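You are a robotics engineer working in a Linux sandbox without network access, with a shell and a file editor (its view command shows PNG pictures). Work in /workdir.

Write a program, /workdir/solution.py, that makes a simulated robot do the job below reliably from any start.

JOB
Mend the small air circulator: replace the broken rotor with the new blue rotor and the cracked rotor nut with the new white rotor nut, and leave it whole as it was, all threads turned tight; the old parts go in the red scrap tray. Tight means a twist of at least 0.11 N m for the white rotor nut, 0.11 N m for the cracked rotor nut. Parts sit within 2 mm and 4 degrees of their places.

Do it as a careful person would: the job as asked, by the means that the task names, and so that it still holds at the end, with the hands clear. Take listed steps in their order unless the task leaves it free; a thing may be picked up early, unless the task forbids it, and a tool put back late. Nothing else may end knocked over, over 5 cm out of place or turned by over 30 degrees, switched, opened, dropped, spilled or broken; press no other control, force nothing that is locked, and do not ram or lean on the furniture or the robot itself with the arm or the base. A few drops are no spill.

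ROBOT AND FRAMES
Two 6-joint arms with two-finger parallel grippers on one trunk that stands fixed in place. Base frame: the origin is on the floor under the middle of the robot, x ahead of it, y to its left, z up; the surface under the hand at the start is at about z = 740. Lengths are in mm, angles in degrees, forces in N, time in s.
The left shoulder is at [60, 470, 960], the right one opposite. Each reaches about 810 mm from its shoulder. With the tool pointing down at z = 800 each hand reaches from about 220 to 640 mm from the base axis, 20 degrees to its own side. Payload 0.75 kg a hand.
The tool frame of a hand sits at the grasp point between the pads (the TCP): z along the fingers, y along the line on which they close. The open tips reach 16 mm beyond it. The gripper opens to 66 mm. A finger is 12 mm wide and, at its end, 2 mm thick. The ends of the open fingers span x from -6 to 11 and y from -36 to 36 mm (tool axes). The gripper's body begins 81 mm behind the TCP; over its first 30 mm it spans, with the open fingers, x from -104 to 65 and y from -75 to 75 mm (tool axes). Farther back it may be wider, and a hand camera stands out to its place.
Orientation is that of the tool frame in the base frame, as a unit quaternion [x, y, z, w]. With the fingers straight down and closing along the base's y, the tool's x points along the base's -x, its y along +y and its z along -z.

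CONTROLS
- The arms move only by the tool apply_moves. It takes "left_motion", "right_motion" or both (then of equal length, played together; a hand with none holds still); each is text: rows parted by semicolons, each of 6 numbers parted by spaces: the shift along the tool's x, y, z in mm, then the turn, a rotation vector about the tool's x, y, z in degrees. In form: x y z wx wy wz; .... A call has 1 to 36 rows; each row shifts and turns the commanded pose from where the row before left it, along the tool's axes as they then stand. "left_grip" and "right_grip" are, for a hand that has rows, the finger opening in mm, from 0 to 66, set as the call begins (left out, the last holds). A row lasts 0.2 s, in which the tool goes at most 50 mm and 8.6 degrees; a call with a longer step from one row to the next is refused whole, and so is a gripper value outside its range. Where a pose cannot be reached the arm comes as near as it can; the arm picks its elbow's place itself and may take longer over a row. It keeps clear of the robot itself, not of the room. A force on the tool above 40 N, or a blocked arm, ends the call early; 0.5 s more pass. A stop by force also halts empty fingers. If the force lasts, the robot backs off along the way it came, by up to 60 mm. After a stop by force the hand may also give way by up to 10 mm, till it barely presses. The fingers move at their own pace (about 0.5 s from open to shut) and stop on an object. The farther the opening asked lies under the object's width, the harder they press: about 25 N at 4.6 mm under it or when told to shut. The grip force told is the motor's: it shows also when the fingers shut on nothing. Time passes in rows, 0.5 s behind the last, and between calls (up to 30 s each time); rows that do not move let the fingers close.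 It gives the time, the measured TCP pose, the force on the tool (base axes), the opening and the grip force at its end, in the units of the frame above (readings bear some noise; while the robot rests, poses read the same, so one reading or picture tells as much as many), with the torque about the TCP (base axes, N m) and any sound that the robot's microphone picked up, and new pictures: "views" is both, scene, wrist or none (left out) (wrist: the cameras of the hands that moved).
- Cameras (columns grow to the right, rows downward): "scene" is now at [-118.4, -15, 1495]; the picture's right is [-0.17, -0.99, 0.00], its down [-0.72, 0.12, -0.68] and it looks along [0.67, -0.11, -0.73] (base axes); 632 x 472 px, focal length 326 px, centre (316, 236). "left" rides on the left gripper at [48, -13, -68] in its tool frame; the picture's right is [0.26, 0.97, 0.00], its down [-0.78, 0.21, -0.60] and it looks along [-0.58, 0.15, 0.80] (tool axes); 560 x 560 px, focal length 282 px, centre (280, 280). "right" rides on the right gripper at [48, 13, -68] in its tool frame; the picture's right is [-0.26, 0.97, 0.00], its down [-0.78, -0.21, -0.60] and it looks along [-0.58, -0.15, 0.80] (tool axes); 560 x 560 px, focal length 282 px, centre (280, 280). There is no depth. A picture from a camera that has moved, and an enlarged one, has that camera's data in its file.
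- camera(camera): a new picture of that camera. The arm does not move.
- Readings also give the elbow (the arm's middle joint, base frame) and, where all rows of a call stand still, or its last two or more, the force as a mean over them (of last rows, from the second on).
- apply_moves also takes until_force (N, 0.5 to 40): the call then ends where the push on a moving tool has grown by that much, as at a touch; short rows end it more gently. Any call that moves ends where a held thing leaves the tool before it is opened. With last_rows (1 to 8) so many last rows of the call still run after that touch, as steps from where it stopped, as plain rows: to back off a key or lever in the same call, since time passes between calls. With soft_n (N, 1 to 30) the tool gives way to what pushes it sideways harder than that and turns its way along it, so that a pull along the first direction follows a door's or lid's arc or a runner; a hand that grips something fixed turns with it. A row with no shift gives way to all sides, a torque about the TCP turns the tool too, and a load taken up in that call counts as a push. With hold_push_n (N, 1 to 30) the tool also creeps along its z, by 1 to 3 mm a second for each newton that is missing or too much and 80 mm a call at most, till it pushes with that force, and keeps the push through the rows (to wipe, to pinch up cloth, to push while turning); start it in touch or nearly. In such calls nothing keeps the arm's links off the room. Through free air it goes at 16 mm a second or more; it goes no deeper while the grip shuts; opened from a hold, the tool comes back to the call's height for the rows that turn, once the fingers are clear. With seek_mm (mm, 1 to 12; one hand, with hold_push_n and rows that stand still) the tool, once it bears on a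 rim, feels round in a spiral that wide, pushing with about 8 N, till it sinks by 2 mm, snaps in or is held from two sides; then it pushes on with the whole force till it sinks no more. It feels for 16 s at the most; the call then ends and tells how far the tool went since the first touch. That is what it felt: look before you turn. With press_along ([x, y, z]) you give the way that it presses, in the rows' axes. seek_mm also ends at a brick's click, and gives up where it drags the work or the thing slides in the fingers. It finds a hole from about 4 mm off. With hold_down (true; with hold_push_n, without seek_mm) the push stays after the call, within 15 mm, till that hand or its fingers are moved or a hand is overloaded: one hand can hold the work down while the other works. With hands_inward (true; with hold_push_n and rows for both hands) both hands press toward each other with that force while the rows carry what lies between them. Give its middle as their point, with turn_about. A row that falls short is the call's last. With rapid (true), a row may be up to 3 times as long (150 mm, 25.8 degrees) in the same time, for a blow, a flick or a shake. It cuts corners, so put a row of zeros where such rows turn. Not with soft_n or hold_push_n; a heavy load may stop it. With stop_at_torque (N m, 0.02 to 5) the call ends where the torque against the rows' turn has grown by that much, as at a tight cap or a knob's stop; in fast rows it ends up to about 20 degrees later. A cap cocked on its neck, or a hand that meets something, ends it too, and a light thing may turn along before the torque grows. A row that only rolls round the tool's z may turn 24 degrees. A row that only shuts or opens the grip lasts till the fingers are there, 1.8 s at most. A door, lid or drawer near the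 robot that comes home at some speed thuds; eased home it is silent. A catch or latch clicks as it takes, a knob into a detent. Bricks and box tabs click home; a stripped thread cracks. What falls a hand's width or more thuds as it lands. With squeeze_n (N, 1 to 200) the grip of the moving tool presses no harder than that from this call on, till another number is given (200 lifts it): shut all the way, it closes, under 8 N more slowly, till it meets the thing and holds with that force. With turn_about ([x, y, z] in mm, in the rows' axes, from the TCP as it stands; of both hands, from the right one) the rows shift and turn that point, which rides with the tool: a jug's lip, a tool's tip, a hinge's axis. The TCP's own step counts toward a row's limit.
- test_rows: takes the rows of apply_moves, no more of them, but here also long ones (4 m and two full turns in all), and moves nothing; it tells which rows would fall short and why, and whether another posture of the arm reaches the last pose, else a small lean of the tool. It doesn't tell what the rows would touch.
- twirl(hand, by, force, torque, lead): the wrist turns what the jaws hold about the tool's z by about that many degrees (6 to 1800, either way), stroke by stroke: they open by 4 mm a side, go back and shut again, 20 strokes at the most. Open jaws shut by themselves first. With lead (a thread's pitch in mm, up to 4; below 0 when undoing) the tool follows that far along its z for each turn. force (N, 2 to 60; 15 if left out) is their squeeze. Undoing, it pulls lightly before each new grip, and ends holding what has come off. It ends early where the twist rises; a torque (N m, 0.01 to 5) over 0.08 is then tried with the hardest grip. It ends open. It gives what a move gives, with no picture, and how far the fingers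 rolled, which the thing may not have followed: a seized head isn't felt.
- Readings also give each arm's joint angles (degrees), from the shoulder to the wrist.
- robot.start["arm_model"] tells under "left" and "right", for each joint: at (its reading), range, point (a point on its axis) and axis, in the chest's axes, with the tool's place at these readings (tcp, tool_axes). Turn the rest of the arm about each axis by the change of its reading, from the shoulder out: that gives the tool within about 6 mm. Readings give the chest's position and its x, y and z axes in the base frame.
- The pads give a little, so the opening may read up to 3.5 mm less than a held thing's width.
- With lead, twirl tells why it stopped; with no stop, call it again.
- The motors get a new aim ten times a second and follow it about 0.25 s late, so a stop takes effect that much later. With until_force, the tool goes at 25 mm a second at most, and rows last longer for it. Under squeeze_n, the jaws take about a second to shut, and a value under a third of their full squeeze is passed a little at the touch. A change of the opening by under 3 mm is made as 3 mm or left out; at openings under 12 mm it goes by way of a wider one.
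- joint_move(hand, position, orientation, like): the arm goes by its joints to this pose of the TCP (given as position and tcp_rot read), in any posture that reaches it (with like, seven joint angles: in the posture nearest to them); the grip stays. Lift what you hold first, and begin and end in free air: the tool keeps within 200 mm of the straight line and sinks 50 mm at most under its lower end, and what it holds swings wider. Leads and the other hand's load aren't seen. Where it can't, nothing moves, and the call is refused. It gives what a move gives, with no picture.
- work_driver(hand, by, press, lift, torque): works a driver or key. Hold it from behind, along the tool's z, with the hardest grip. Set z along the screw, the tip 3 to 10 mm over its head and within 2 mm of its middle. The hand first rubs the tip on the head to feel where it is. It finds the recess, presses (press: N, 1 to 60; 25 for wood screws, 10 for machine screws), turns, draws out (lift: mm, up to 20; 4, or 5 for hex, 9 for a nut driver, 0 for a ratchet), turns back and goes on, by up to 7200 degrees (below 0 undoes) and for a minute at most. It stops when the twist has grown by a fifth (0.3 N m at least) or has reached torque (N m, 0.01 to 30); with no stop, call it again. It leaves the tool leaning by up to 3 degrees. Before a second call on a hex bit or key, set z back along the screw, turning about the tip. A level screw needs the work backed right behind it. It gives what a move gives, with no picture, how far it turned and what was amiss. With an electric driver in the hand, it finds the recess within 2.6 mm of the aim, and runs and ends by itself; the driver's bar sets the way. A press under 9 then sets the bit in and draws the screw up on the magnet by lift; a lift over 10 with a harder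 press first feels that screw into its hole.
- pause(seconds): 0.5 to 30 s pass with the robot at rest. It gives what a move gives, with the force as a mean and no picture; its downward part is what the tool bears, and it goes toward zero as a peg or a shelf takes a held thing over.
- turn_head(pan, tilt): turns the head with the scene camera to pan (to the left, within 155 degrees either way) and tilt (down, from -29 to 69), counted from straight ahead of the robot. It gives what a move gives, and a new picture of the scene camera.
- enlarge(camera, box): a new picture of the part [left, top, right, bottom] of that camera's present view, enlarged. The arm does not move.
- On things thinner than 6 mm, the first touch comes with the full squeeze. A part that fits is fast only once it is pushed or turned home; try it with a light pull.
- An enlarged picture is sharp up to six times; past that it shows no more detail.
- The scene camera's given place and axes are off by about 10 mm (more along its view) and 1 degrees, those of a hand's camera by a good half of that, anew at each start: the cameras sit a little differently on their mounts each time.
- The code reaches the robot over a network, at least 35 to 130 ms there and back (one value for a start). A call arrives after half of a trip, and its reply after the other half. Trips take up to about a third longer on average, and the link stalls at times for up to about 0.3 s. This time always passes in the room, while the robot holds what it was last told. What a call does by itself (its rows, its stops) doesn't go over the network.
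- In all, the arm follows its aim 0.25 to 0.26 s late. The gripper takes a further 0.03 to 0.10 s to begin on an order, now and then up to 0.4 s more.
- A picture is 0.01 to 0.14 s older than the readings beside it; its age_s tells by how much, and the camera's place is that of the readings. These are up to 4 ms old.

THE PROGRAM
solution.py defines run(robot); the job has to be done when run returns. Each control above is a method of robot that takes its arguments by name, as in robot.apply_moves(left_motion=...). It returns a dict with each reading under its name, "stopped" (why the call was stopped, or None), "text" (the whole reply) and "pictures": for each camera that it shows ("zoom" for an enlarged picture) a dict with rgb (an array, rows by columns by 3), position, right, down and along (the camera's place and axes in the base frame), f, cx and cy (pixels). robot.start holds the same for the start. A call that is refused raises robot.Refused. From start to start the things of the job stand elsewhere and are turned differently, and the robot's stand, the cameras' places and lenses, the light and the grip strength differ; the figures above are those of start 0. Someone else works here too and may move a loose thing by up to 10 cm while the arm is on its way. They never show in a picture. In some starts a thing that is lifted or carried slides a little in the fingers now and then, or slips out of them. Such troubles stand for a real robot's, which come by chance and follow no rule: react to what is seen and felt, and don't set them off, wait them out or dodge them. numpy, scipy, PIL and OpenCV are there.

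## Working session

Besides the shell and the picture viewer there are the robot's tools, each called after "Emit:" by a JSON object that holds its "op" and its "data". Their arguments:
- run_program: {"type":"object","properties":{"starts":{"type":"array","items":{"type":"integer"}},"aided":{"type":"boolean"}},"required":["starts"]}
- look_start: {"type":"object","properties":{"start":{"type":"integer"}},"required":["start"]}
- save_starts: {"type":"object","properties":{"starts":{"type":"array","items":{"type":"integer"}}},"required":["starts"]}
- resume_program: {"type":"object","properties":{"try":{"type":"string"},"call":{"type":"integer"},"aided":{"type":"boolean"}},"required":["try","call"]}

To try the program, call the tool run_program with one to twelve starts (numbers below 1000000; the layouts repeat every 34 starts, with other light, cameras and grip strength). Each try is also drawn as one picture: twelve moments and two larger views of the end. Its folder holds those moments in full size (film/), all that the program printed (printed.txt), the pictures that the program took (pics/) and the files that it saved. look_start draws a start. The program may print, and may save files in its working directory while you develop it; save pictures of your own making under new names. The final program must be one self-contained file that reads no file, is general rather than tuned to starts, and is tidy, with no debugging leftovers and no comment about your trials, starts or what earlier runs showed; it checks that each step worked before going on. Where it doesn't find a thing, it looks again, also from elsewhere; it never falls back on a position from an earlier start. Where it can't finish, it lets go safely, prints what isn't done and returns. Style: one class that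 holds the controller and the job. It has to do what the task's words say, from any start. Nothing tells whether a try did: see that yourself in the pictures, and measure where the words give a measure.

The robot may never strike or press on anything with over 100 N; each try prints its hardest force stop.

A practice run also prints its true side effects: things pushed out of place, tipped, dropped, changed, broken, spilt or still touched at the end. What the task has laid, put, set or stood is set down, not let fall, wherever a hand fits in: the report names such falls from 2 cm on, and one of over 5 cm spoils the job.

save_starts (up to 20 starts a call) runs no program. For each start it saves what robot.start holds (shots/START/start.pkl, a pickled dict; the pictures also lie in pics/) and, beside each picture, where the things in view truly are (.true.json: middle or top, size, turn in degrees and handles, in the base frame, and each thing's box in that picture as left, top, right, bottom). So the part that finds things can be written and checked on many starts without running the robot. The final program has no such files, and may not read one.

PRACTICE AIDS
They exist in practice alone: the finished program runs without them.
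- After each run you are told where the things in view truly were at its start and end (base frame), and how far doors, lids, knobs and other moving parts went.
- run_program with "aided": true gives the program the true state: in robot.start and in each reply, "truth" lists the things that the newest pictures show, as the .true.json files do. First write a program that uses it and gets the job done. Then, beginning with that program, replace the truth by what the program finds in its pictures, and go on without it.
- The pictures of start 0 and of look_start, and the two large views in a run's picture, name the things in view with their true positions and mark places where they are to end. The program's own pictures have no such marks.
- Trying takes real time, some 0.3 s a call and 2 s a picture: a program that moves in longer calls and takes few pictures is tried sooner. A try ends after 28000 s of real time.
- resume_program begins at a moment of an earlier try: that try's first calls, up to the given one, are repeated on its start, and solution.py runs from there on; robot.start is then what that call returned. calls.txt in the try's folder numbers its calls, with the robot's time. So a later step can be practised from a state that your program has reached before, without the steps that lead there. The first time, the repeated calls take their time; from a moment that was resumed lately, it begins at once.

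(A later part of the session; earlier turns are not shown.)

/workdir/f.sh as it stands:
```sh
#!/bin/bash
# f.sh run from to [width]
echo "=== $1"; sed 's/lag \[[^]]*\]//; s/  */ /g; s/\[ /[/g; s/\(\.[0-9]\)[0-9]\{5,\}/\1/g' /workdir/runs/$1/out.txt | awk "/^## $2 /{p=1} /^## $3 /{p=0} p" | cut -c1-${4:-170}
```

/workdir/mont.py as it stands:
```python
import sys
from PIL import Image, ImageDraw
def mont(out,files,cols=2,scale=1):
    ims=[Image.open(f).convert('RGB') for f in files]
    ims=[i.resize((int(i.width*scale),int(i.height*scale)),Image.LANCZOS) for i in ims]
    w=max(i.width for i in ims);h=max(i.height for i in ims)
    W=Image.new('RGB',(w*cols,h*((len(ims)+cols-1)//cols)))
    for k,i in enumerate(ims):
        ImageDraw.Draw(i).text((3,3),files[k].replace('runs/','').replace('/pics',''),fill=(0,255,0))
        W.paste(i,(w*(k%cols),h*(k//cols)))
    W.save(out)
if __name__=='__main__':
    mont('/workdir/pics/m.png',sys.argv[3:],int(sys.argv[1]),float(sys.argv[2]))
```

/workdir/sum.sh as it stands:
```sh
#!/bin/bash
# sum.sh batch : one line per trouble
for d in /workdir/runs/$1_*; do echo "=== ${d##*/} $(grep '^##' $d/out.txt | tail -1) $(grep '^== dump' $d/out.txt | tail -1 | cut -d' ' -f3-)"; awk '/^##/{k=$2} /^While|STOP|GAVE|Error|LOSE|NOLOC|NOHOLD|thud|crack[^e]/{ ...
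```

```bash
cd /workdir; ./sum.sh 083
```

```text
=== 083_start38 ## 8 checking the work s09 call 661 t 1017.8
=== 083_start39 ## 8 checking the work s09 call 717 t 1117.6
 [4] 337 NOLOC blue rotor h8 s0.06 o1 [48.8 147.1 0.8] y10.7 t0.3 T [7, 202, 0] y0 t0
 [4] While fitting the blue rotor: the blue rotor isn't where it was seen.
 [5] 603 NOLOC fan's rim h25 s0.48 o4 [-5.6 -2.8 -1.5] y-0.4 t0.2 T [-4, -5, 0] y-1 t0
=== 083_start43 ## 8 checking the work s09 call 637 t 1021.3
=== 083_start44 ## 8 checking the work s09 call 831 t 1252.9
 [4] 327 NOLOC blue rotor h5 s0.04 o0 [33.4 173.7 0.3] y-12.3 t0.0 T [-47, 159, 0] y0 t0
 [4] While fitting the blue rotor: the blue rotor isn't where it was seen.
=== 083_start45 ## 8 checking the work s09 call 670 t 1030.2
=== 083_start46 ## 8 checking the work s09 call 644 t 1020.9
=== 083_start48 ## 8 checking the work s09 call 617 t 995.6
=== 083_start50 ## 8 checking the work s09 call 757 t 1193.7
 [4] 346 NOLOC fan's rim h8 s0.33 o1 [3.2 0.8 -0.1] y-0.0 t0.0 T [0, 0, 0] y0 t0
 [4] While fitting the blue rotor: the fan's rim isn't seen where it should be.
 [4] 351 NOLOC fan's rim h13 s0.59 o0 [-0. 0.1 -0.2] y-0.0 t0.0 T [0, 0, 0] y0 t0
 [4] While fitting the blue rotor: the fan's rim isn't seen where it should be.
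 [4] 356 NOLOC fan's rim h12 s0.60 o0 [-0. 0.4 0.1] y-0.0 t0.0 T [0, 0, 0] y0 t0
 [4] While fitting the blue rotor: the fan's rim isn't seen where it should be.
 [4] 361 NOLOC fan's rim h13 s0.57 o0 [-0. 0.3 0. ] y-0.0 t0.0 T [0, 0, 0] y0 t0
 [4] While fitting the blue rotor: the fan's rim isn't seen where it should be.
 [6] 617 NOLOC guard pin h22 s0.49 o0 [0.1 92.7 93.3] y-0.7 t0.1 T [-1, 91, 94] y1 t0
 [6] While fitting the guard: the guard pin isn't seen sitting in its place.
 [7] 687 NOLOC fan h9 s0.21 o3 [-4.4 0.4 -0.1] y-2.8 t0.1 T [-2, -1, 0] y-1 t0
 [7] While pressing the guard pins home: the fan isn't seen where it should be.
 [7] 700 NOLOC fan h10 s0.24 o3 [-4.5 0.4 -0.1] y-2.9 t0.1 T [-2, -1, 0] y-1 t0
 [7] While pressing the guard pins home: the fan isn't seen where it should be.
=== 083_start51 ## 8 checking the work s09 call 671 t 1067.5
 [2] 243 NOLOC cracked rotor nut h1 s0.02 o0 [-187.2 203.6 -0. ] y57.4 t0.0 T [-91, 228, 0] y80 t0
 [2] While putting the cracked rotor nut in the tray: the cracked rotor nut isn't where it was seen.
=== 083_start52 ## 8 checking the work s09 call 704 t 1095.9
 [5] 380 NOLOC white rotor nut h6 s0.09 o0 [-201. -54.9 -0. ] y-0.0 t0.0 T [-115, -88, 0] y93 t0
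 [5] While screwing the white nut on tight: the white rotor nut isn't where it was seen.
```

```bash
cd /workdir && cp -r src src_v9; R=runs/083_start50; python3 mont.py 3 0.85 $R/o_346*.jpg $R/o_351*.jpg $R/o_617*.jpg $R/o_687*.jpg runs/083_start39/o_603*.jpg; ./f.sh 083_start44 5 7 150 | grep -E 'land|While'; ./f.sh 083_start50 7 8 130 | head -8
```

```text
 434 land white rotor nut n21 z0 12 at [0. 0.4 0.7 -0. ] end [-0.7 0.4 -2.3 -0. ] F6
 591 land guard n18 z0 12 at [-0.5 -0.6 -0.1 -0.2] end [0.1 -0.4 -1.7 -0.2] F1 <[2 43] A[369 336] z[1.4 2. ] T[(-1, 0), (-1, 1)]>
 626 land guard n29 z0 13 at [-0.8 0.5 0.7 0.2] end [-0.4 -0.1 -2.9 0.1] F1 <[5 9] A[367 227] z[2.8 1. ] T[(-3, 1), (0, 1)]> <[9 40] A[367 227] z[3.7 
 652 land guard n20 z0 12 at [0.1 0.1 0.7 0.6] end [-0.4 0.6 -2.9 -0.1] F3 <[1 27] A[377 188] z[1.4 2.1] T[(0, 1), (-2, 1)]> <[9 35] A[377 188] z[2.9 
 688 land guard n29 z0 10 at [0.6 -0.5 0.1 -0. ] end [1.7 -0.1 -2.5 -0.1] F5 <[1 22] A[376 335] z[2.3 1.3] T[(-2, 0), (-1, 0)]> <[12 24] A[376 335] z[
 714 land guard n21 z0 12 at [-0.5 -0.4 0.7 0.5] end [0.3 -0.6 -1.8 -0.2] F1 <[7 37] A[366 244] z[2.2 1.4] T[(-2, 1), (-1, 1)]>
 742 land guard n22 z0 13 at [0.3 -0.6 -0.4 -0.1] end [0.2 0.5 -3.2 -0.1] F3 <[2 8] A[375 215] z[2.9 2.2] T[(-2, 0), (-2, 0)]> <[11 37] A[375 215] z[3
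 769 land guard n20 z0 12 at [0.3 -0.7 1.4 -0.4] end [-0.5 -0.2 -4. 0.4] F0 <[4 16] A[378 280] z[2.9 2.6] T[(-2, 0), (-3, 0)]> <[4 23] A[378 280] z[4.
=== 083_start50
## 7 pressing the guard pins home
 687 NOLOC fan h9 s0.21 o3 [-4.4 0.4 -0.1] y-2.8 t0.1 T [-2, -1, 0] y-1 t0
 SETBACK 687 []
While pressing the guard pins home: the fan isn't seen where it should be.
 693 loc fan's rim h120 s0.83 o1 [-2.1 -2.1 0.8] y-0.7 t0.6 T [-2, -1, 0] y-1 t0
 696 loc fan's rim h86 s0.84 o0 [-1.1 -0.9 -0. ] y-0.7 t0.1 T [-2, -1, 0] y-1 t0
 696 loc fan h65 s0.80 o1 [-1.1 -1.1 0. ] y-0.7 t0.2 T [-2, -1, 0] y-1 t0
```

View /workdir/pics/m.png

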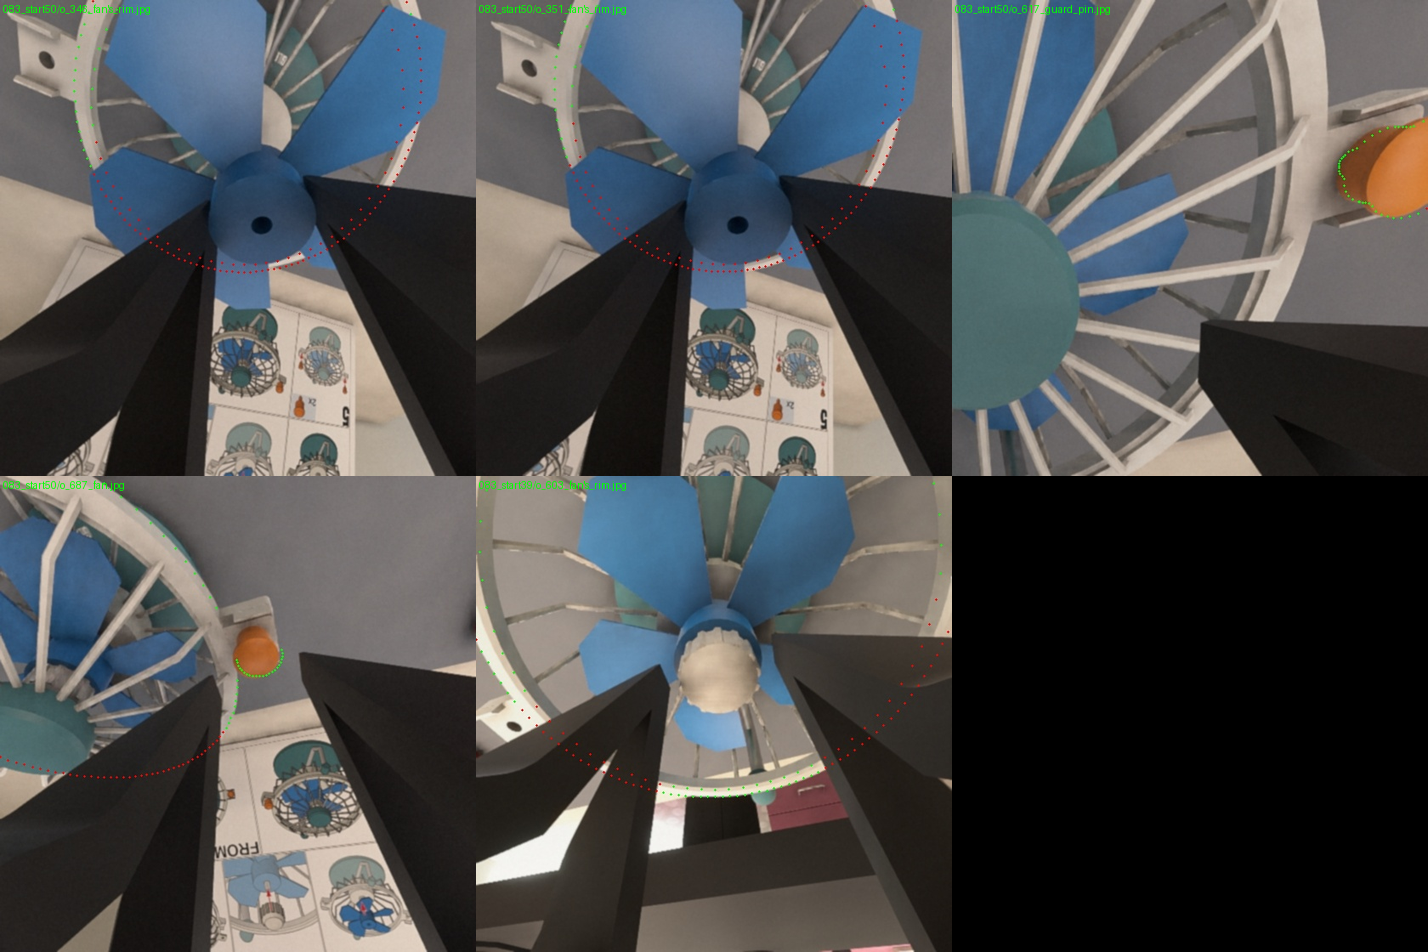

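```bash
cd /workdir && ls && wc -l src/* && cat src/head.py src/motion.py
```

```text
__pycache__
dev
f.sh
fin.sh
mk.sh
mont.py
old
pics
runs
shots
show.sh
solution.py
src
src_v1
src_v2
src_v3
src_v4
src_v5
src_v6
src_v7
src_v8
src_v9
start0
sum.sh
  234 src/head.py
  578 src/job.py
  314 src/motion.py
  295 src/parts.py
  320 src/vision.py
 1741 total
"""Mend the small air circulator: exchange its rotor and rotor nut, and close it again.

Places are given in the work frame: its origin is on the parts board under the fan's
shaft, its axes run along the board's edges. Each arm is calibrated against the fan
with its own camera, and every part is measured in the hand before it is fitted.
"""
from contextlib import suppress
from functools import partial
from types import SimpleNamespace

import cv2
import numpy as np
from numpy.linalg import inv, norm
from scipy.spatial.transform import Rotation

# The arms: the six joints in use, their friction and sag (degrees) and stiffness (N mm / degree).
JOINTS = [0, 1, 3, 4, 5, 6]
FRICTION = np.array([0.25, 0.55, 0.55, 0.1, 0.15, 0.25])
SAG = np.array([0, -0.92, -0.6, 0, 0, 0])
SAG_PER_REACH = np.array([0, -0.0027, -0.0005, 0, 0, 0])
STIFFNESS = np.array([750, 4600, 3950, 180, 650, 180])
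# Calibration: the camera on the hand (6), the joint offsets (6) and the arm's mount (6).
FIT_SPREAD = np.array([6, 6, 6, 0.7, 0.7, 0.7, 1, 1, 1, 3, 3, 3, 18, 18, 8, 1, 1, 1])
VIEW_NOISE = np.array([0.2, 0.2, 0.2, 0.06, 0.06, 0.06])
BOARD_HEIGHT = 749
HOVER = 35
UP = np.array([0.0, 0.0, 1.0])

# Colours, as weights on the white-balanced red, green and blue, and on the redness regardless of shade.
WHITE = np.array([1, 1, 1, 0]) / 3
DARK = -WHITE
ORANGE = np.array([1.0, 0, -1, 0])
BLUE = -ORANGE
TEAL = np.array([-1.0, 1, 0, 0])
YELLOW = np.array([0, 1.0, -1, 0])
RED = np.array([0, 0, 0, 1.0])
ANY = np.zeros(4)

# The hand, in the tool's frame: one finger's edges and hull (from its pad), and corners of the body.
FINGER_EDGES = np.array([[[8.35, 1.18, 15.88], [13.77, 11.19, -9.43]],
                         [[5.95, 0.35, 16.42], [-1.98, 0.12, 15.69]],
                         [[-1.5, 0.16, 15.85], [-15.85, 3.72, -27.81]]])
FINGER_HULL = np.array([[-3, -0.3, 17.5], [9.5, -0.3, 17.5], [10, 4, 17.5], [-24, 4, -50], [27, 6, -50],
                        [27, 55, -45], [-24, 55, -45]])
FINGER_CORNERS = np.array([[11, 3, 16], [-6, 3, 16], [14, 12, -10], [20, 25, -35], [-18, 25, -35]])
BODY_CORNERS = np.array([[x, y, -81] for x in (-30, -10, 10, 30) for y in (35, 55, 75)]
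                        + [[x, y, -81] for x in (-65, -85, -106) for y in (8, 25)])
CAMERA_CORNERS = np.array([[x, y, z] for x in (-11, 11) for y in (-11, 11) for z in (0, -18)])

# The work place. Bulk is given as upright cylinders: x, y, radius, top.
BOARD = np.array([[-183.8, -308.8], [143.8, 438.8]])
HOLDERS = np.array([[-130.0, -185, 0], [-130, -245, 0]])
TRAY, TRAY_FLOOR = (129, 80), 4
GUARD_REST = np.array([-20.0, -420, -9])
LUGS = np.array([[0.0, -92, 0], [0, 92, 0]])
FAN_BULK = np.array([[0, 0, 83, 101], [0, -92, 12, 108], [0, 92, 12, 108], [-90, 0, 12, 85], [90, 0, 12, 85]])

THREAD_PITCH, THREAD_LENGTH, TIGHT = 1.0, 6.1, 0.11
STROKE = 135
FINE_STEP = 0.8
# The hand's heading from the guard's, at which its camera sees both pins.
GUARD_HEADING = 4

# Outlooks for calibrating: the place looked at, heading from the arm's bearing, lean, distance.
RIGHT_OUTLOOKS = [(60 * UP, 0, 20, 200), (60 * UP, 70, 20, 150), (60 * UP, -70, 20, 150),
                  (136 * UP, -70, 5, 55), (136 * UP, 70, 5, 55), (136 * UP, 0, 30, 55),
                  (HOLDERS[1], 0, 5, 55), (HOLDERS[1], 70, 0, 55), (HOLDERS[1], -70, 0, 55)]
LEFT_OUTLOOKS = [(np.array([-60, 100, 60.0]), 0, 20, 200), (60 * UP, 0, 35, 200), (np.array([-60, 100, 60.0]), 40, 15, 150),
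                 (136 * UP, 0, 45, 60)]

# Turned parts, as (radius, height) over their foot, and the corners of one rotor blade.
PIN = [(1.56, 0), (2.82, 2.1), (2.82, 11), (7, 11), (7, 21.3), (8.5, 21.3), (8.5, 23), (5, 24.5)]
NUT = [(12.6, 0), (12.6, 12.9), (10, 16.3), (4, 17.8)]
BLADE = np.array([[u, v, 9.1 + 0.33 * v] for u, v in
                  [(24, -10.1), (46.3, -18.6), (60, -10.75), (62.5, 7.7), (51, 22.3), (24, 12.2)]])


def frame(position=(0, 0, 0), rotation=np.eye(3)):
    pose = np.eye(4)
    pose[:3, :3] = rotation
    pose[:3, 3] = position
    return pose


def spin(degrees):
    return cv2.Rodrigues(np.radians(np.asarray(degrees, float)))[0]


def nudge(step):
    """The pose for a shift in mm and a rotation vector in degrees."""
    return frame(step[:3], spin(step[3:6]))


def step_of(pose):
    return np.r_[pose[:3, 3], Rotation.from_matrix(pose[:3, :3]).as_rotvec(degrees=True)]


def carry(pose, points):
    return np.asarray(points, float) @ pose[:3, :3].T + pose[:3, 3]


def bearing(vector):
    return np.degrees(np.arctan2(vector[1], vector[0]))


def along(heading):
    return np.array([np.cos(np.radians(heading)), np.sin(np.radians(heading)), 0])


def aim(position, heading, lean=0):
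    """A tool pose with the fingers down, leaning and looking toward the heading."""
    return frame(position, spin([0, 0, heading]) @ spin([0, -lean, 0]) @ np.diag([-1.0, 1, -1]))


def shifted(pose, shift):
    return frame(shift) @ pose


def upright(place, turn=0):
    return frame(place, spin(turn * UP))


def turn_of(pose):
    return bearing(pose[:3, 0])


def wrapped(angle):
    return (angle + 180) % 360 - 180


def mirrored(points):
    return np.vstack([points, points * [1, -1, 1]])


def slopes(function, x):
    """The value of a function and its numerical Jacobian."""
    value = function(x)
    return value, np.array([(function(x + 1e-3 * unit) - value) / 1e-3 for unit in np.eye(len(x))]).T


def contrast(inner, outer, colours):
    """By how much the inner samples have more of these colours; for ANY, by how much they differ at all."""
    change = inner - outer
    return np.where(colours.any(-1), (change * colours).sum(-1), norm(change * (1.7 * WHITE + 1.5 * RED), axis=-1))


# An outline has one row for each edge point: place, tangent, outward direction, colour inside.
def ring(centre, radius, colour, count=32):
    angles = np.arange(count) * 2 * np.pi / count
    out = np.c_[np.cos(angles), np.sin(angles), np.zeros(count)]
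    return np.c_[centre + radius * out, np.cross(UP, out), out, np.tile(colour, (count, 1))]


def edge(start, end, out, colour, count):
    start, end = np.asarray(start, float), np.asarray(end, float)
    places = start + np.outer((np.arange(count) + 0.5) / count, end - start)
    return np.c_[places, np.tile(np.r_[(end - start) / norm(end - start), out, colour], (count, 1))]


def rectangle(centre, halves, colour, count):
    rows = []
    for k in range(4):
        out = along(90 * k)
        middle, side = centre + out * halves[k % 2], np.cross(UP, out) * halves[1 - k % 2] * 0.82
        rows.append(edge(middle - side, middle + side, out, colour, count))
    return np.vstack(rows)


def placed(pose, outline):
    rotation = pose[:3, :3].T
    return np.c_[carry(pose, outline[:, :3]), outline[:, 3:6] @ rotation, outline[:, 6:9] @ rotation, outline[:, 9:]]


def far_side(outline, eye):
    return outline[((outline[:, :3] - eye) * outline[:, 6:9]).sum(1) > 0]


def silhouette(profile, colour, eye):
    """The outline of an upright turned part as seen from the eye."""
    profile = np.array(profile, float)
    rows = [ring(UP * height, radius, colour, int(16 + 2 * radius)) for radius, height in profile]
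    for (r0, z0), (r1, z1) in zip(profile, profile[1:]):
        cosine = (r0 + (r1 - r0) * (eye[2] - z0) / max(z1 - z0, 1e-3)) / max(norm(eye[:2]), 1e-3)
        for side in (1, -1) if z1 - z0 > 2 and abs(cosine) < 0.98 else ():
            out = along(bearing(eye) + side * np.degrees(np.arccos(cosine)))
            rows.append(edge(out * r0 + UP * z0, out * r1 + UP * z1, out, colour, int(z1 - z0)))
    rows = np.vstack(rows)
    heights = np.union1d(profile[:, 1], np.arange(profile[0, 1], profile[-1, 1], 0.5))
    rays = rows[:, :3] - eye
    crossings = eye[:2] + rays[:, None, :2] * ((heights - eye[2]) / rays[:, 2:])[..., None]
    return rows[(norm(crossings, axis=2) > np.interp(heights, profile[:, 1], profile[:, 0]) - 0.03).all(1)]


def rotor_outline(colour, eye):
    """Five blades, less what the hub hides of them, and the bore."""
    blade = np.vstack([edge(a, b, np.cross(b - a, UP) / norm(b - a), colour, int(norm(b - a) / 3.5))
                       for a, b in zip(BLADE, BLADE[1:])])
    rows = np.vstack([placed(upright(0, 72 * k), blade) for k in range(5)])
    rays = rows[:, :3] - eye
    rows = rows[norm(eye[:2] + rays[:, :2] * (28 - eye[2]) / rays[:, 2:], axis=1) > 19]
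    return np.vstack([rows, ring(28 * UP, 3.05, DARK - 0.5 * colour, 24)])


def rim_outline(height, bore, reach=101):
    """The outer edge of the fan's or the guard's rim, with the ends and holes of both lugs."""
    rim = ring(height * UP, 82, WHITE, 120)
    rows = [rim[np.abs(rim[:, 0]) > 14]]
    for lug in LUGS:
        end = lug * reach / 92 + height * UP
        rows += [ring(lug + height * UP, bore, DARK, 20), edge(end - [7, 0, 0], end + [7, 0, 0], lug / 92, WHITE, 5)]
    return np.vstack(rows)


def tray_outline(eye):
    return rectangle(14 * UP, TRAY, RED, 20)


class Setback(Exception):
    """A step of the job did not work."""


class Mender:
    """The controller of both arms, and the job."""

    def __init__(self, robot):
        self.robot = robot
        self.now = robot.start
        self.origin = np.array([0.0, 0.0, BOARD_HEIGHT])
        self.arms = [self.make_arm("left", 1), self.make_arm("right", -1)]
        self.left, self.right = self.arms
        self.greys, self.head_error, self.twists = {}, np.eye(4), []
        self.stop = ""
        self.make_parts()

    # ------------------------------------------------------------------ kinematics

    def make_arm(self, name, side):
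        model = self.now["arm_model"][name]
        axes, points = np.array(model["axis"])[JOINTS], np.array(model["point"])[JOINTS]
        shoulder = np.r_[points[0, :2], points[1, 2]]
        tool_axes = Rotation.from_matrix(np.transpose(model["tool_axes"])).as_matrix()
        lens = Rotation.from_euler("ZYX", [90 - side * 14.87, 0, -36.62], degrees=True).as_matrix()
        arm = SimpleNamespace(
            name=name, side=side, at=np.array(model["at"])[JOINTS], limits=np.array(model["range"])[JOINTS],
            axes=axes / norm(axes, axis=1)[:, None], points=points - shoulder,
            shoulder=shoulder + np.round(self.now["chest position"]),
            tool=frame(model["tcp"] - shoulder, tool_axes), lens=frame([47.7, -side * 13.5, -68.4], lens),
            fit=np.zeros(18), doubt=np.diag(FIT_SPREAD ** 2), views=[], sag=SAG.copy(), friction=FRICTION.copy(),
            wound=0, held=None, in_step=False)
        self.read_arm(arm)
        arm.command = self.aim_for(arm, arm.q)
        return arm

    @staticmethod
    def forward(arm, q, jacobian=False):
        """The tool's pose from the shoulder; on request also its change for each degree of a joint."""
        pose, axes, points = np.eye(4), [], []
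        for axis, point, turn in zip(arm.axes, arm.points, q - arm.at):
            axes.append(pose[:3, :3] @ axis)
            points.append(carry(pose, point))
            rotation = spin(axis * turn)
            pose = pose @ frame(point - rotation @ point, rotation)
        pose = pose @ arm.tool
        if jacobian:
            return pose, np.vstack([np.radians(np.cross(axes, pose[:3, 3] - points)).T, np.transpose(axes)])
        return pose

    def inverse(self, arm, goal, q):
        for _ in range(40):
            pose, jacobian = self.forward(arm, q, True)
            error = np.r_[goal[:3, 3] - pose[:3, 3], step_of(goal @ inv(pose))[3:]]
            change = np.linalg.solve(jacobian, error)
            largest = np.abs(change).max()
            q = q + change * min(1, 15 / (largest + 1e-9))
            q[2] = max(q[2], 12)
            if largest < 0.01:
                return q
        return None

    def read_arm(self, arm):
        """Take the joints from the last reply; the tool's position refines their rounded readings."""
        angles = np.array(self.now[arm.name + "_joint angles"])[JOINTS]
        pose, jacobian = self.forward(arm, angles, True)
        miss = self.now[arm.name + "_position"] - arm.shoulder - pose[:3, 3]
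        arm.q = angles + jacobian[:3].T @ np.linalg.solve(jacobian[:3] @ jacobian[:3].T + 3 * np.eye(3), miss)
        arm.gap = self.now[arm.name + "_finger_gap"]

    def mount(self, arm, fit=None):
        return frame(arm.shoulder - self.origin) @ nudge((arm.fit if fit is None else fit)[12:])

    def tool(self, arm, q=None, fit=None):
        """Where the tool truly is, in the work frame."""
        q, fit = arm.q if q is None else q, arm.fit if fit is None else fit
        return self.mount(arm, fit) @ self.forward(arm, q + fit[6:12])

    @staticmethod
    def lens(arm, fit):
        return shifted(arm.lens, fit[:3]) @ frame(rotation=spin(fit[3:6]))

    def other(self, arm):
        return self.left if arm is self.right else self.right

    def azimuth(self, arm, place):
        return bearing(place - self.mount(arm)[:3, 3])

    def joints_for(self, arm, pose, spare=0):
        """The joint angles that put the tool at this pose, or None where the arm can't reach so far beyond it."""
        goal = inv(self.mount(arm)) @ pose
        wrist = carry(goal, [0, 0, -200])
        if not 190 + spare < norm(wrist) < 596 - spare:
            return None
        q = np.array([bearing(wrist) * arm.axes[0, 2], 15, 80, 0, 70, 0])
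        q[5] = bearing(self.forward(arm, q)[:3, :3].T @ goal[:3, 0]) * np.sign(arm.axes[5] @ arm.tool[:3, 2])
        q = self.inverse(arm, goal, q)
        if q is None:
            return None
        q = q - arm.fit[6:12]
        return q if (q > arm.limits[:, 0] + 4).all() and (q < arm.limits[:, 1] - 4).all() else None

    # ------------------------------------------------------------------ moving

    def call(self, control, **arguments):
        try:
            reply = getattr(self.robot, control)(**arguments)
        except self.robot.Refused as refusal:
            raise Setback("the robot refused a call (%s)" % refusal)
        if "left_position" in reply:
            self.now = reply
            for arm in self.arms:
                self.read_arm(arm)
        for sound in (reply.get("heard") or "").split(", "):
            if sound in ("pop", "snap"):
                self.hear_catch(sound == "snap")
        return reply

    def hear_catch(self, latched):
        """A pin's catch was heard: that of the pin at the right hand, else it is unknown which."""
        near = [pin for pin in self.pins if norm((self.seat_of(pin) - self.tool(self.right)[:3, 3])[:2]) < 30]
        for pin in near or [pin for pin in self.pins if pin.latched != latched]:
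            pin.latched = latched if near else None

    def aim_for(self, arm, q):
        """The command under which the soft joints would rest at these angles, friction aside."""
        return q + arm.sag + SAG_PER_REACH * (norm(self.forward(arm, q)[:2, 3]) - 450)

    def at_ease(self, arm):
        """The command that neither presses nor moves a joint; the present one where that is near enough."""
        present, neutral = arm.command - arm.wound, self.aim_for(arm, arm.q)
        return np.where(np.abs(present - neutral) < [0.08, 0.15, 0.25, 0.4, 0.15, 0.4], present, neutral)

    def play(self, arm, commands, grip=None, **options):
        """Command these joint angles, one a row. Tells whether all rows ran."""
        if grip is not None:
            options[arm.name + "_grip"] = float(grip)
        for first in range(0, len(commands), 36):
            batch = commands[first:first + 36]
            poses = [self.forward(arm, q) for q in [arm.command, *batch]]
            rows = [" ".join("%.3f" % v for v in step_of(inv(a) @ b)) for a, b in zip(poses, poses[1:])]
            stopped = self.call("apply_moves", **{arm.name + "_motion": ";".join(rows)}, **options)["stopped"]
            arm.command, self.stop = batch[-1], stopped or ""
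            if stopped:
                arm.command, arm.wound, arm.in_step = self.aim_for(arm, arm.q), 0, False
                self.regain_command(arm)
            if arm.held and (arm.gap < arm.held.width - 4 or "left the tool" in self.stop):
                self.lose(arm)
            if stopped:
                return False
        return True

    def regain_command(self, arm):
        """Rows only add up, and a stop loses their count; so command an absolute pose again."""
        if not arm.in_step or not arm.held:
            pose = shifted(self.forward(arm, arm.command), arm.shoulder)
            with suppress(Setback):
                self.call("joint_move", hand=arm.name, position=pose[:3, 3].tolist(),
                          orientation=Rotation.from_matrix(pose[:3, :3]).as_quat().tolist(),
                          like=list(self.now[arm.name + "_joint angles"]))
                arm.in_step = True

    def move(self, arm, pose, pace=22, free=True, **options):
        """Go straight to the pose, leading each joint by its sag and friction. Pace is in mm a row."""
        goal = self.joints_for(arm, pose)
        if goal is None:
            raise Setback("the %s arm can't reach a place it needs" % arm.name)
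        start, end = self.forward(arm, arm.q)[:3, 3], self.forward(arm, goal)[:3, 3]
        length, turn = norm(end - start), np.abs(goal - arm.q).max()
        count = int(max(2, np.sqrt(length * 12 / pace), length / pace, turn / 4) + 0.99)
        path = [arm.q]
        for share in (1 - np.cos(np.pi * np.arange(1, count + 1) / count)) / 2:
            blend = arm.q + share * (goal - arm.q)
            q = self.inverse(arm, frame(start + share * (end - start), self.forward(arm, blend)[:3, :3]), blend)
            path.append(blend if q is None else q)
        return self.follow(arm, path, free, **options)

    def follow(self, arm, path, free=False, wound=0, **options):
        """Run through these joint angles. In free air, learn the arm's sag from where it ends."""
        lead = np.clip(arm.command - arm.wound - self.aim_for(arm, arm.q), -arm.friction, arm.friction)
        commands, arm.wound = [], wound
        for before, q in zip(path, path[1:]):
            lead = np.clip(lead + 8 * (q - before), -arm.friction, arm.friction)
            commands.append(self.aim_for(arm, q) + lead + wound)
        if not self.play(arm, self.spaced(arm, commands, 3 if options.get("rapid") else 1), **options):
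            return False
        if free and arm.in_step:
            sure = np.abs(lead) >= arm.friction
            arm.sag = arm.sag + 0.6 * sure * np.clip(path[-1] - arm.q, -0.8, 0.8) * [0, 1, 1, 0, 0, 0]
        return True

    def spaced(self, arm, commands, haste=1):
        """Put in further rows wherever a step would be too long for one, and two in which the arm comes to rest."""
        rows, last = [], arm.command
        for q in commands:
            step = step_of(inv(self.forward(arm, last)) @ self.forward(arm, q))
            rows.extend(np.linspace(last, q, int(max(norm(step[:3]) / 42, norm(step[3:]) / 7.5) / haste) + 2)[1:])
            last = q
        return rows + [last, last]

    def travel(self, arm, pose, **options):
        """Rise to a safe height, cross over, and come down to the pose."""
        here = self.tool(arm)
        height = (140 if self.guard.state == "fitted" else 118) + 22 + (arm.held.grip + 16 if arm.held else 16)
        if norm((pose - here)[:2, 3]) < 25 and abs(wrapped(turn_of(pose) - turn_of(here))) < 20:
            height = min(height, max(here[2, 3], pose[2, 3]))
        if here[2, 3] < height - 8:
            self.move(arm, self.raised(arm, here, height), free=False)
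        self.regain_command(arm)
        stops = [self.raised(arm, pose, height), pose] if pose[2, 3] < height - 8 else [pose]
        if not all(self.move(arm, stop, **options) for stop in stops):
            raise Setback("the %s arm was stopped on its way" % arm.name)

    def rise(self, arm, distance, **options):
        here = self.tool(arm)
        self.move(arm, self.raised(arm, here, here[2, 3] + distance), free=False, **options)

    def raised(self, arm, pose, height):
        """The pose brought to this height, leaning outward as far as the reach needs."""
        place = np.r_[pose[:2, 3], height]
        hinge = along(self.azimuth(arm, place) - 90)
        for lean in range(0, 41, 2):
            high = frame(place, spin(hinge * lean) @ pose[:3, :3])
            if self.joints_for(arm, high, 4) is not None:
                break
        return high

    def levers(self, arm, point):
        """How far a point on the tool goes for a degree of each joint."""
        pose, jacobian = self.forward(arm, arm.q + arm.fit[6:12], True)
        swing = np.radians(np.cross(jacobian[3:].T, pose[:3, :3] @ point)).T
        return self.mount(arm)[:3, :3] @ (jacobian[:3] + swing)

    def winding(self, arm, point, push):
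        """How far each joint's command must lead for the point to push down with this force."""
        return -push * np.degrees(self.levers(arm, point)[2]) / STIFFNESS

    def creep(self, arm, point, goal, push=0, sticky=1):
        """One fine step of a point on the tool, by waist, shoulder and wrist alone.

        The other joints stay stuck in their friction, so they add no error. Gives the change asked of each joint.
        """
        change = np.zeros(6)
        used = [0, 1, 4]
        change[used] = np.linalg.solve(self.levers(arm, point)[:, used], goal - carry(self.tool(arm), point))
        change *= np.abs(change) > [0.025, 0.06, 1, 1, 0.08, 1]
        led = self.aim_for(arm, arm.q + change) + np.sign(change) * arm.friction * sticky
        command = np.where(change, led, self.at_ease(arm))
        if np.any(arm.wound):
            command[3] = (arm.command - arm.wound)[3]
        arm.wound = self.winding(arm, point, push)
        self.play(arm, self.spaced(arm, [command + arm.wound]))
        return change

    def settle(self, arm, point, goal, slack, tries):
        """Bring a point on the tool to the goal in free air, learning what moves each joint. Gives the miss."""
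        for attempt in range(tries + 1):
            miss = carry(self.tool(arm), point) - goal
            left = miss * UP * (abs(miss[2]) < 1.7)
            if norm(miss - left) < slack or attempt == tries:
                return miss
            before = arm.q
            asked = self.creep(arm, point, goal + left)
            way, drift = np.sign(asked), (arm.q - before)[2]
            short = way * (before + asked - arm.q)
            short = np.clip(np.where(short > 0.8 * np.abs(asked), np.maximum(short, 0.1), short), -0.5, 0.5)
            arm.sag = arm.sag + 0.35 * short * way
            arm.sag[2] -= (drift + 0.3 * FRICTION[2] * np.sign(drift)) * (abs(drift) > 0.08)
            arm.friction = np.clip(arm.friction + 0.35 * short * [1, 0, 0, 0, 1, 0], FRICTION / 2, FRICTION + 0.3)

    def centre(self, arm, point, goal):
        """Bring a point on the tool to rest at the goal. Tells whether it got there."""
        for tries in (4, 2, 2, 2):
            self.settle(arm, point, goal, 0.9, tries)
            blocked = self.now[arm.name + "_wrist_force"][2] > 6
            self.relax(arm)
            miss = carry(self.tool(arm), point) - goal
            if blocked or norm(miss[:2]) < 1.8 and abs(miss[2]) < 2.8:
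                break
        return norm(miss) < 4

    def lower(self, arm, point, goal, force):
        """Step a point on the tool down to the goal, unless it bears with this force first. Gives the height reached.

        The shoulder makes the steps, and the wrist keeps to a line; they shake it so that its friction doesn't count.
        """
        push, idle, place = 0, 1.5, carry(self.tool(arm), point)
        for _ in range(24):
            step = min(place[2] - goal[2], 2)
            if step < 0.6 or push > force + 4:
                break
            self.creep(arm, point, np.r_[goal[:2], place[2] - step], push, [1, 1, 1, 1, 0, 1])
            before, place = place, carry(self.tool(arm), point)
            short, borne = step - (before - place)[2], self.now[arm.name + "_wrist_force"][2]
            if short < 0.3 * step:
                idle = min(idle, borne)
            elif short > 0.6 * step and borne > idle + force:
                break
            push += 0.7 * short * max(1, force / 6 * (short > 0))
        return place[2]

    def glide(self, arm, point, miss, skew):
        """Carry a downward move on by one fine step, steering against a point's miss and the hand's skew.

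        The joints go on the way they came, so that their friction stays taken up.
        """
        command = self.inverse(arm, shifted(self.forward(arm, arm.command), -FINE_STEP * UP), arm.command)
        waist, wrist = np.linalg.solve(self.levers(arm, point)[:2, [0, 4]], -miss[:2])
        command[4] += 0.35 * wrist
        change, neutral = np.array([waist, 0, 0, 0, 0, skew]), self.aim_for(arm, arm.q)
        lead = np.sign(change) * np.maximum(np.sign(change) * (command - neutral), 0.3 * FRICTION) + 0.6 * change
        self.play(arm, self.spaced(arm, [np.where(np.abs(change) > [0.035, 1, 1, 1, 1, 0.12], neutral + lead, command)]))

    def rock(self, arm, angle):
        """Roll the hand to and fro while it bears on."""
        shares = np.sin(np.linspace(0, 2 * np.pi, 13))
        self.play(arm, [arm.command + np.eye(6)[5] * angle * share for share in shares[1:]])

    def set_grip(self, arm, opening, **options):
        self.play(arm, [arm.command], grip=opening, **options)

    def relax(self, arm):
        """Stop pressing: command the pose that the arm has."""
        command, arm.wound = self.at_ease(arm), 0
        self.play(arm, self.spaced(arm, [command]))

    def park(self, arm):
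        pose = aim(arm.shoulder - self.origin + [260, 0, 30], 0)
        if norm((self.tool(arm) - pose)[:3, 3]) > 40:
            self.travel(arm, pose)
```

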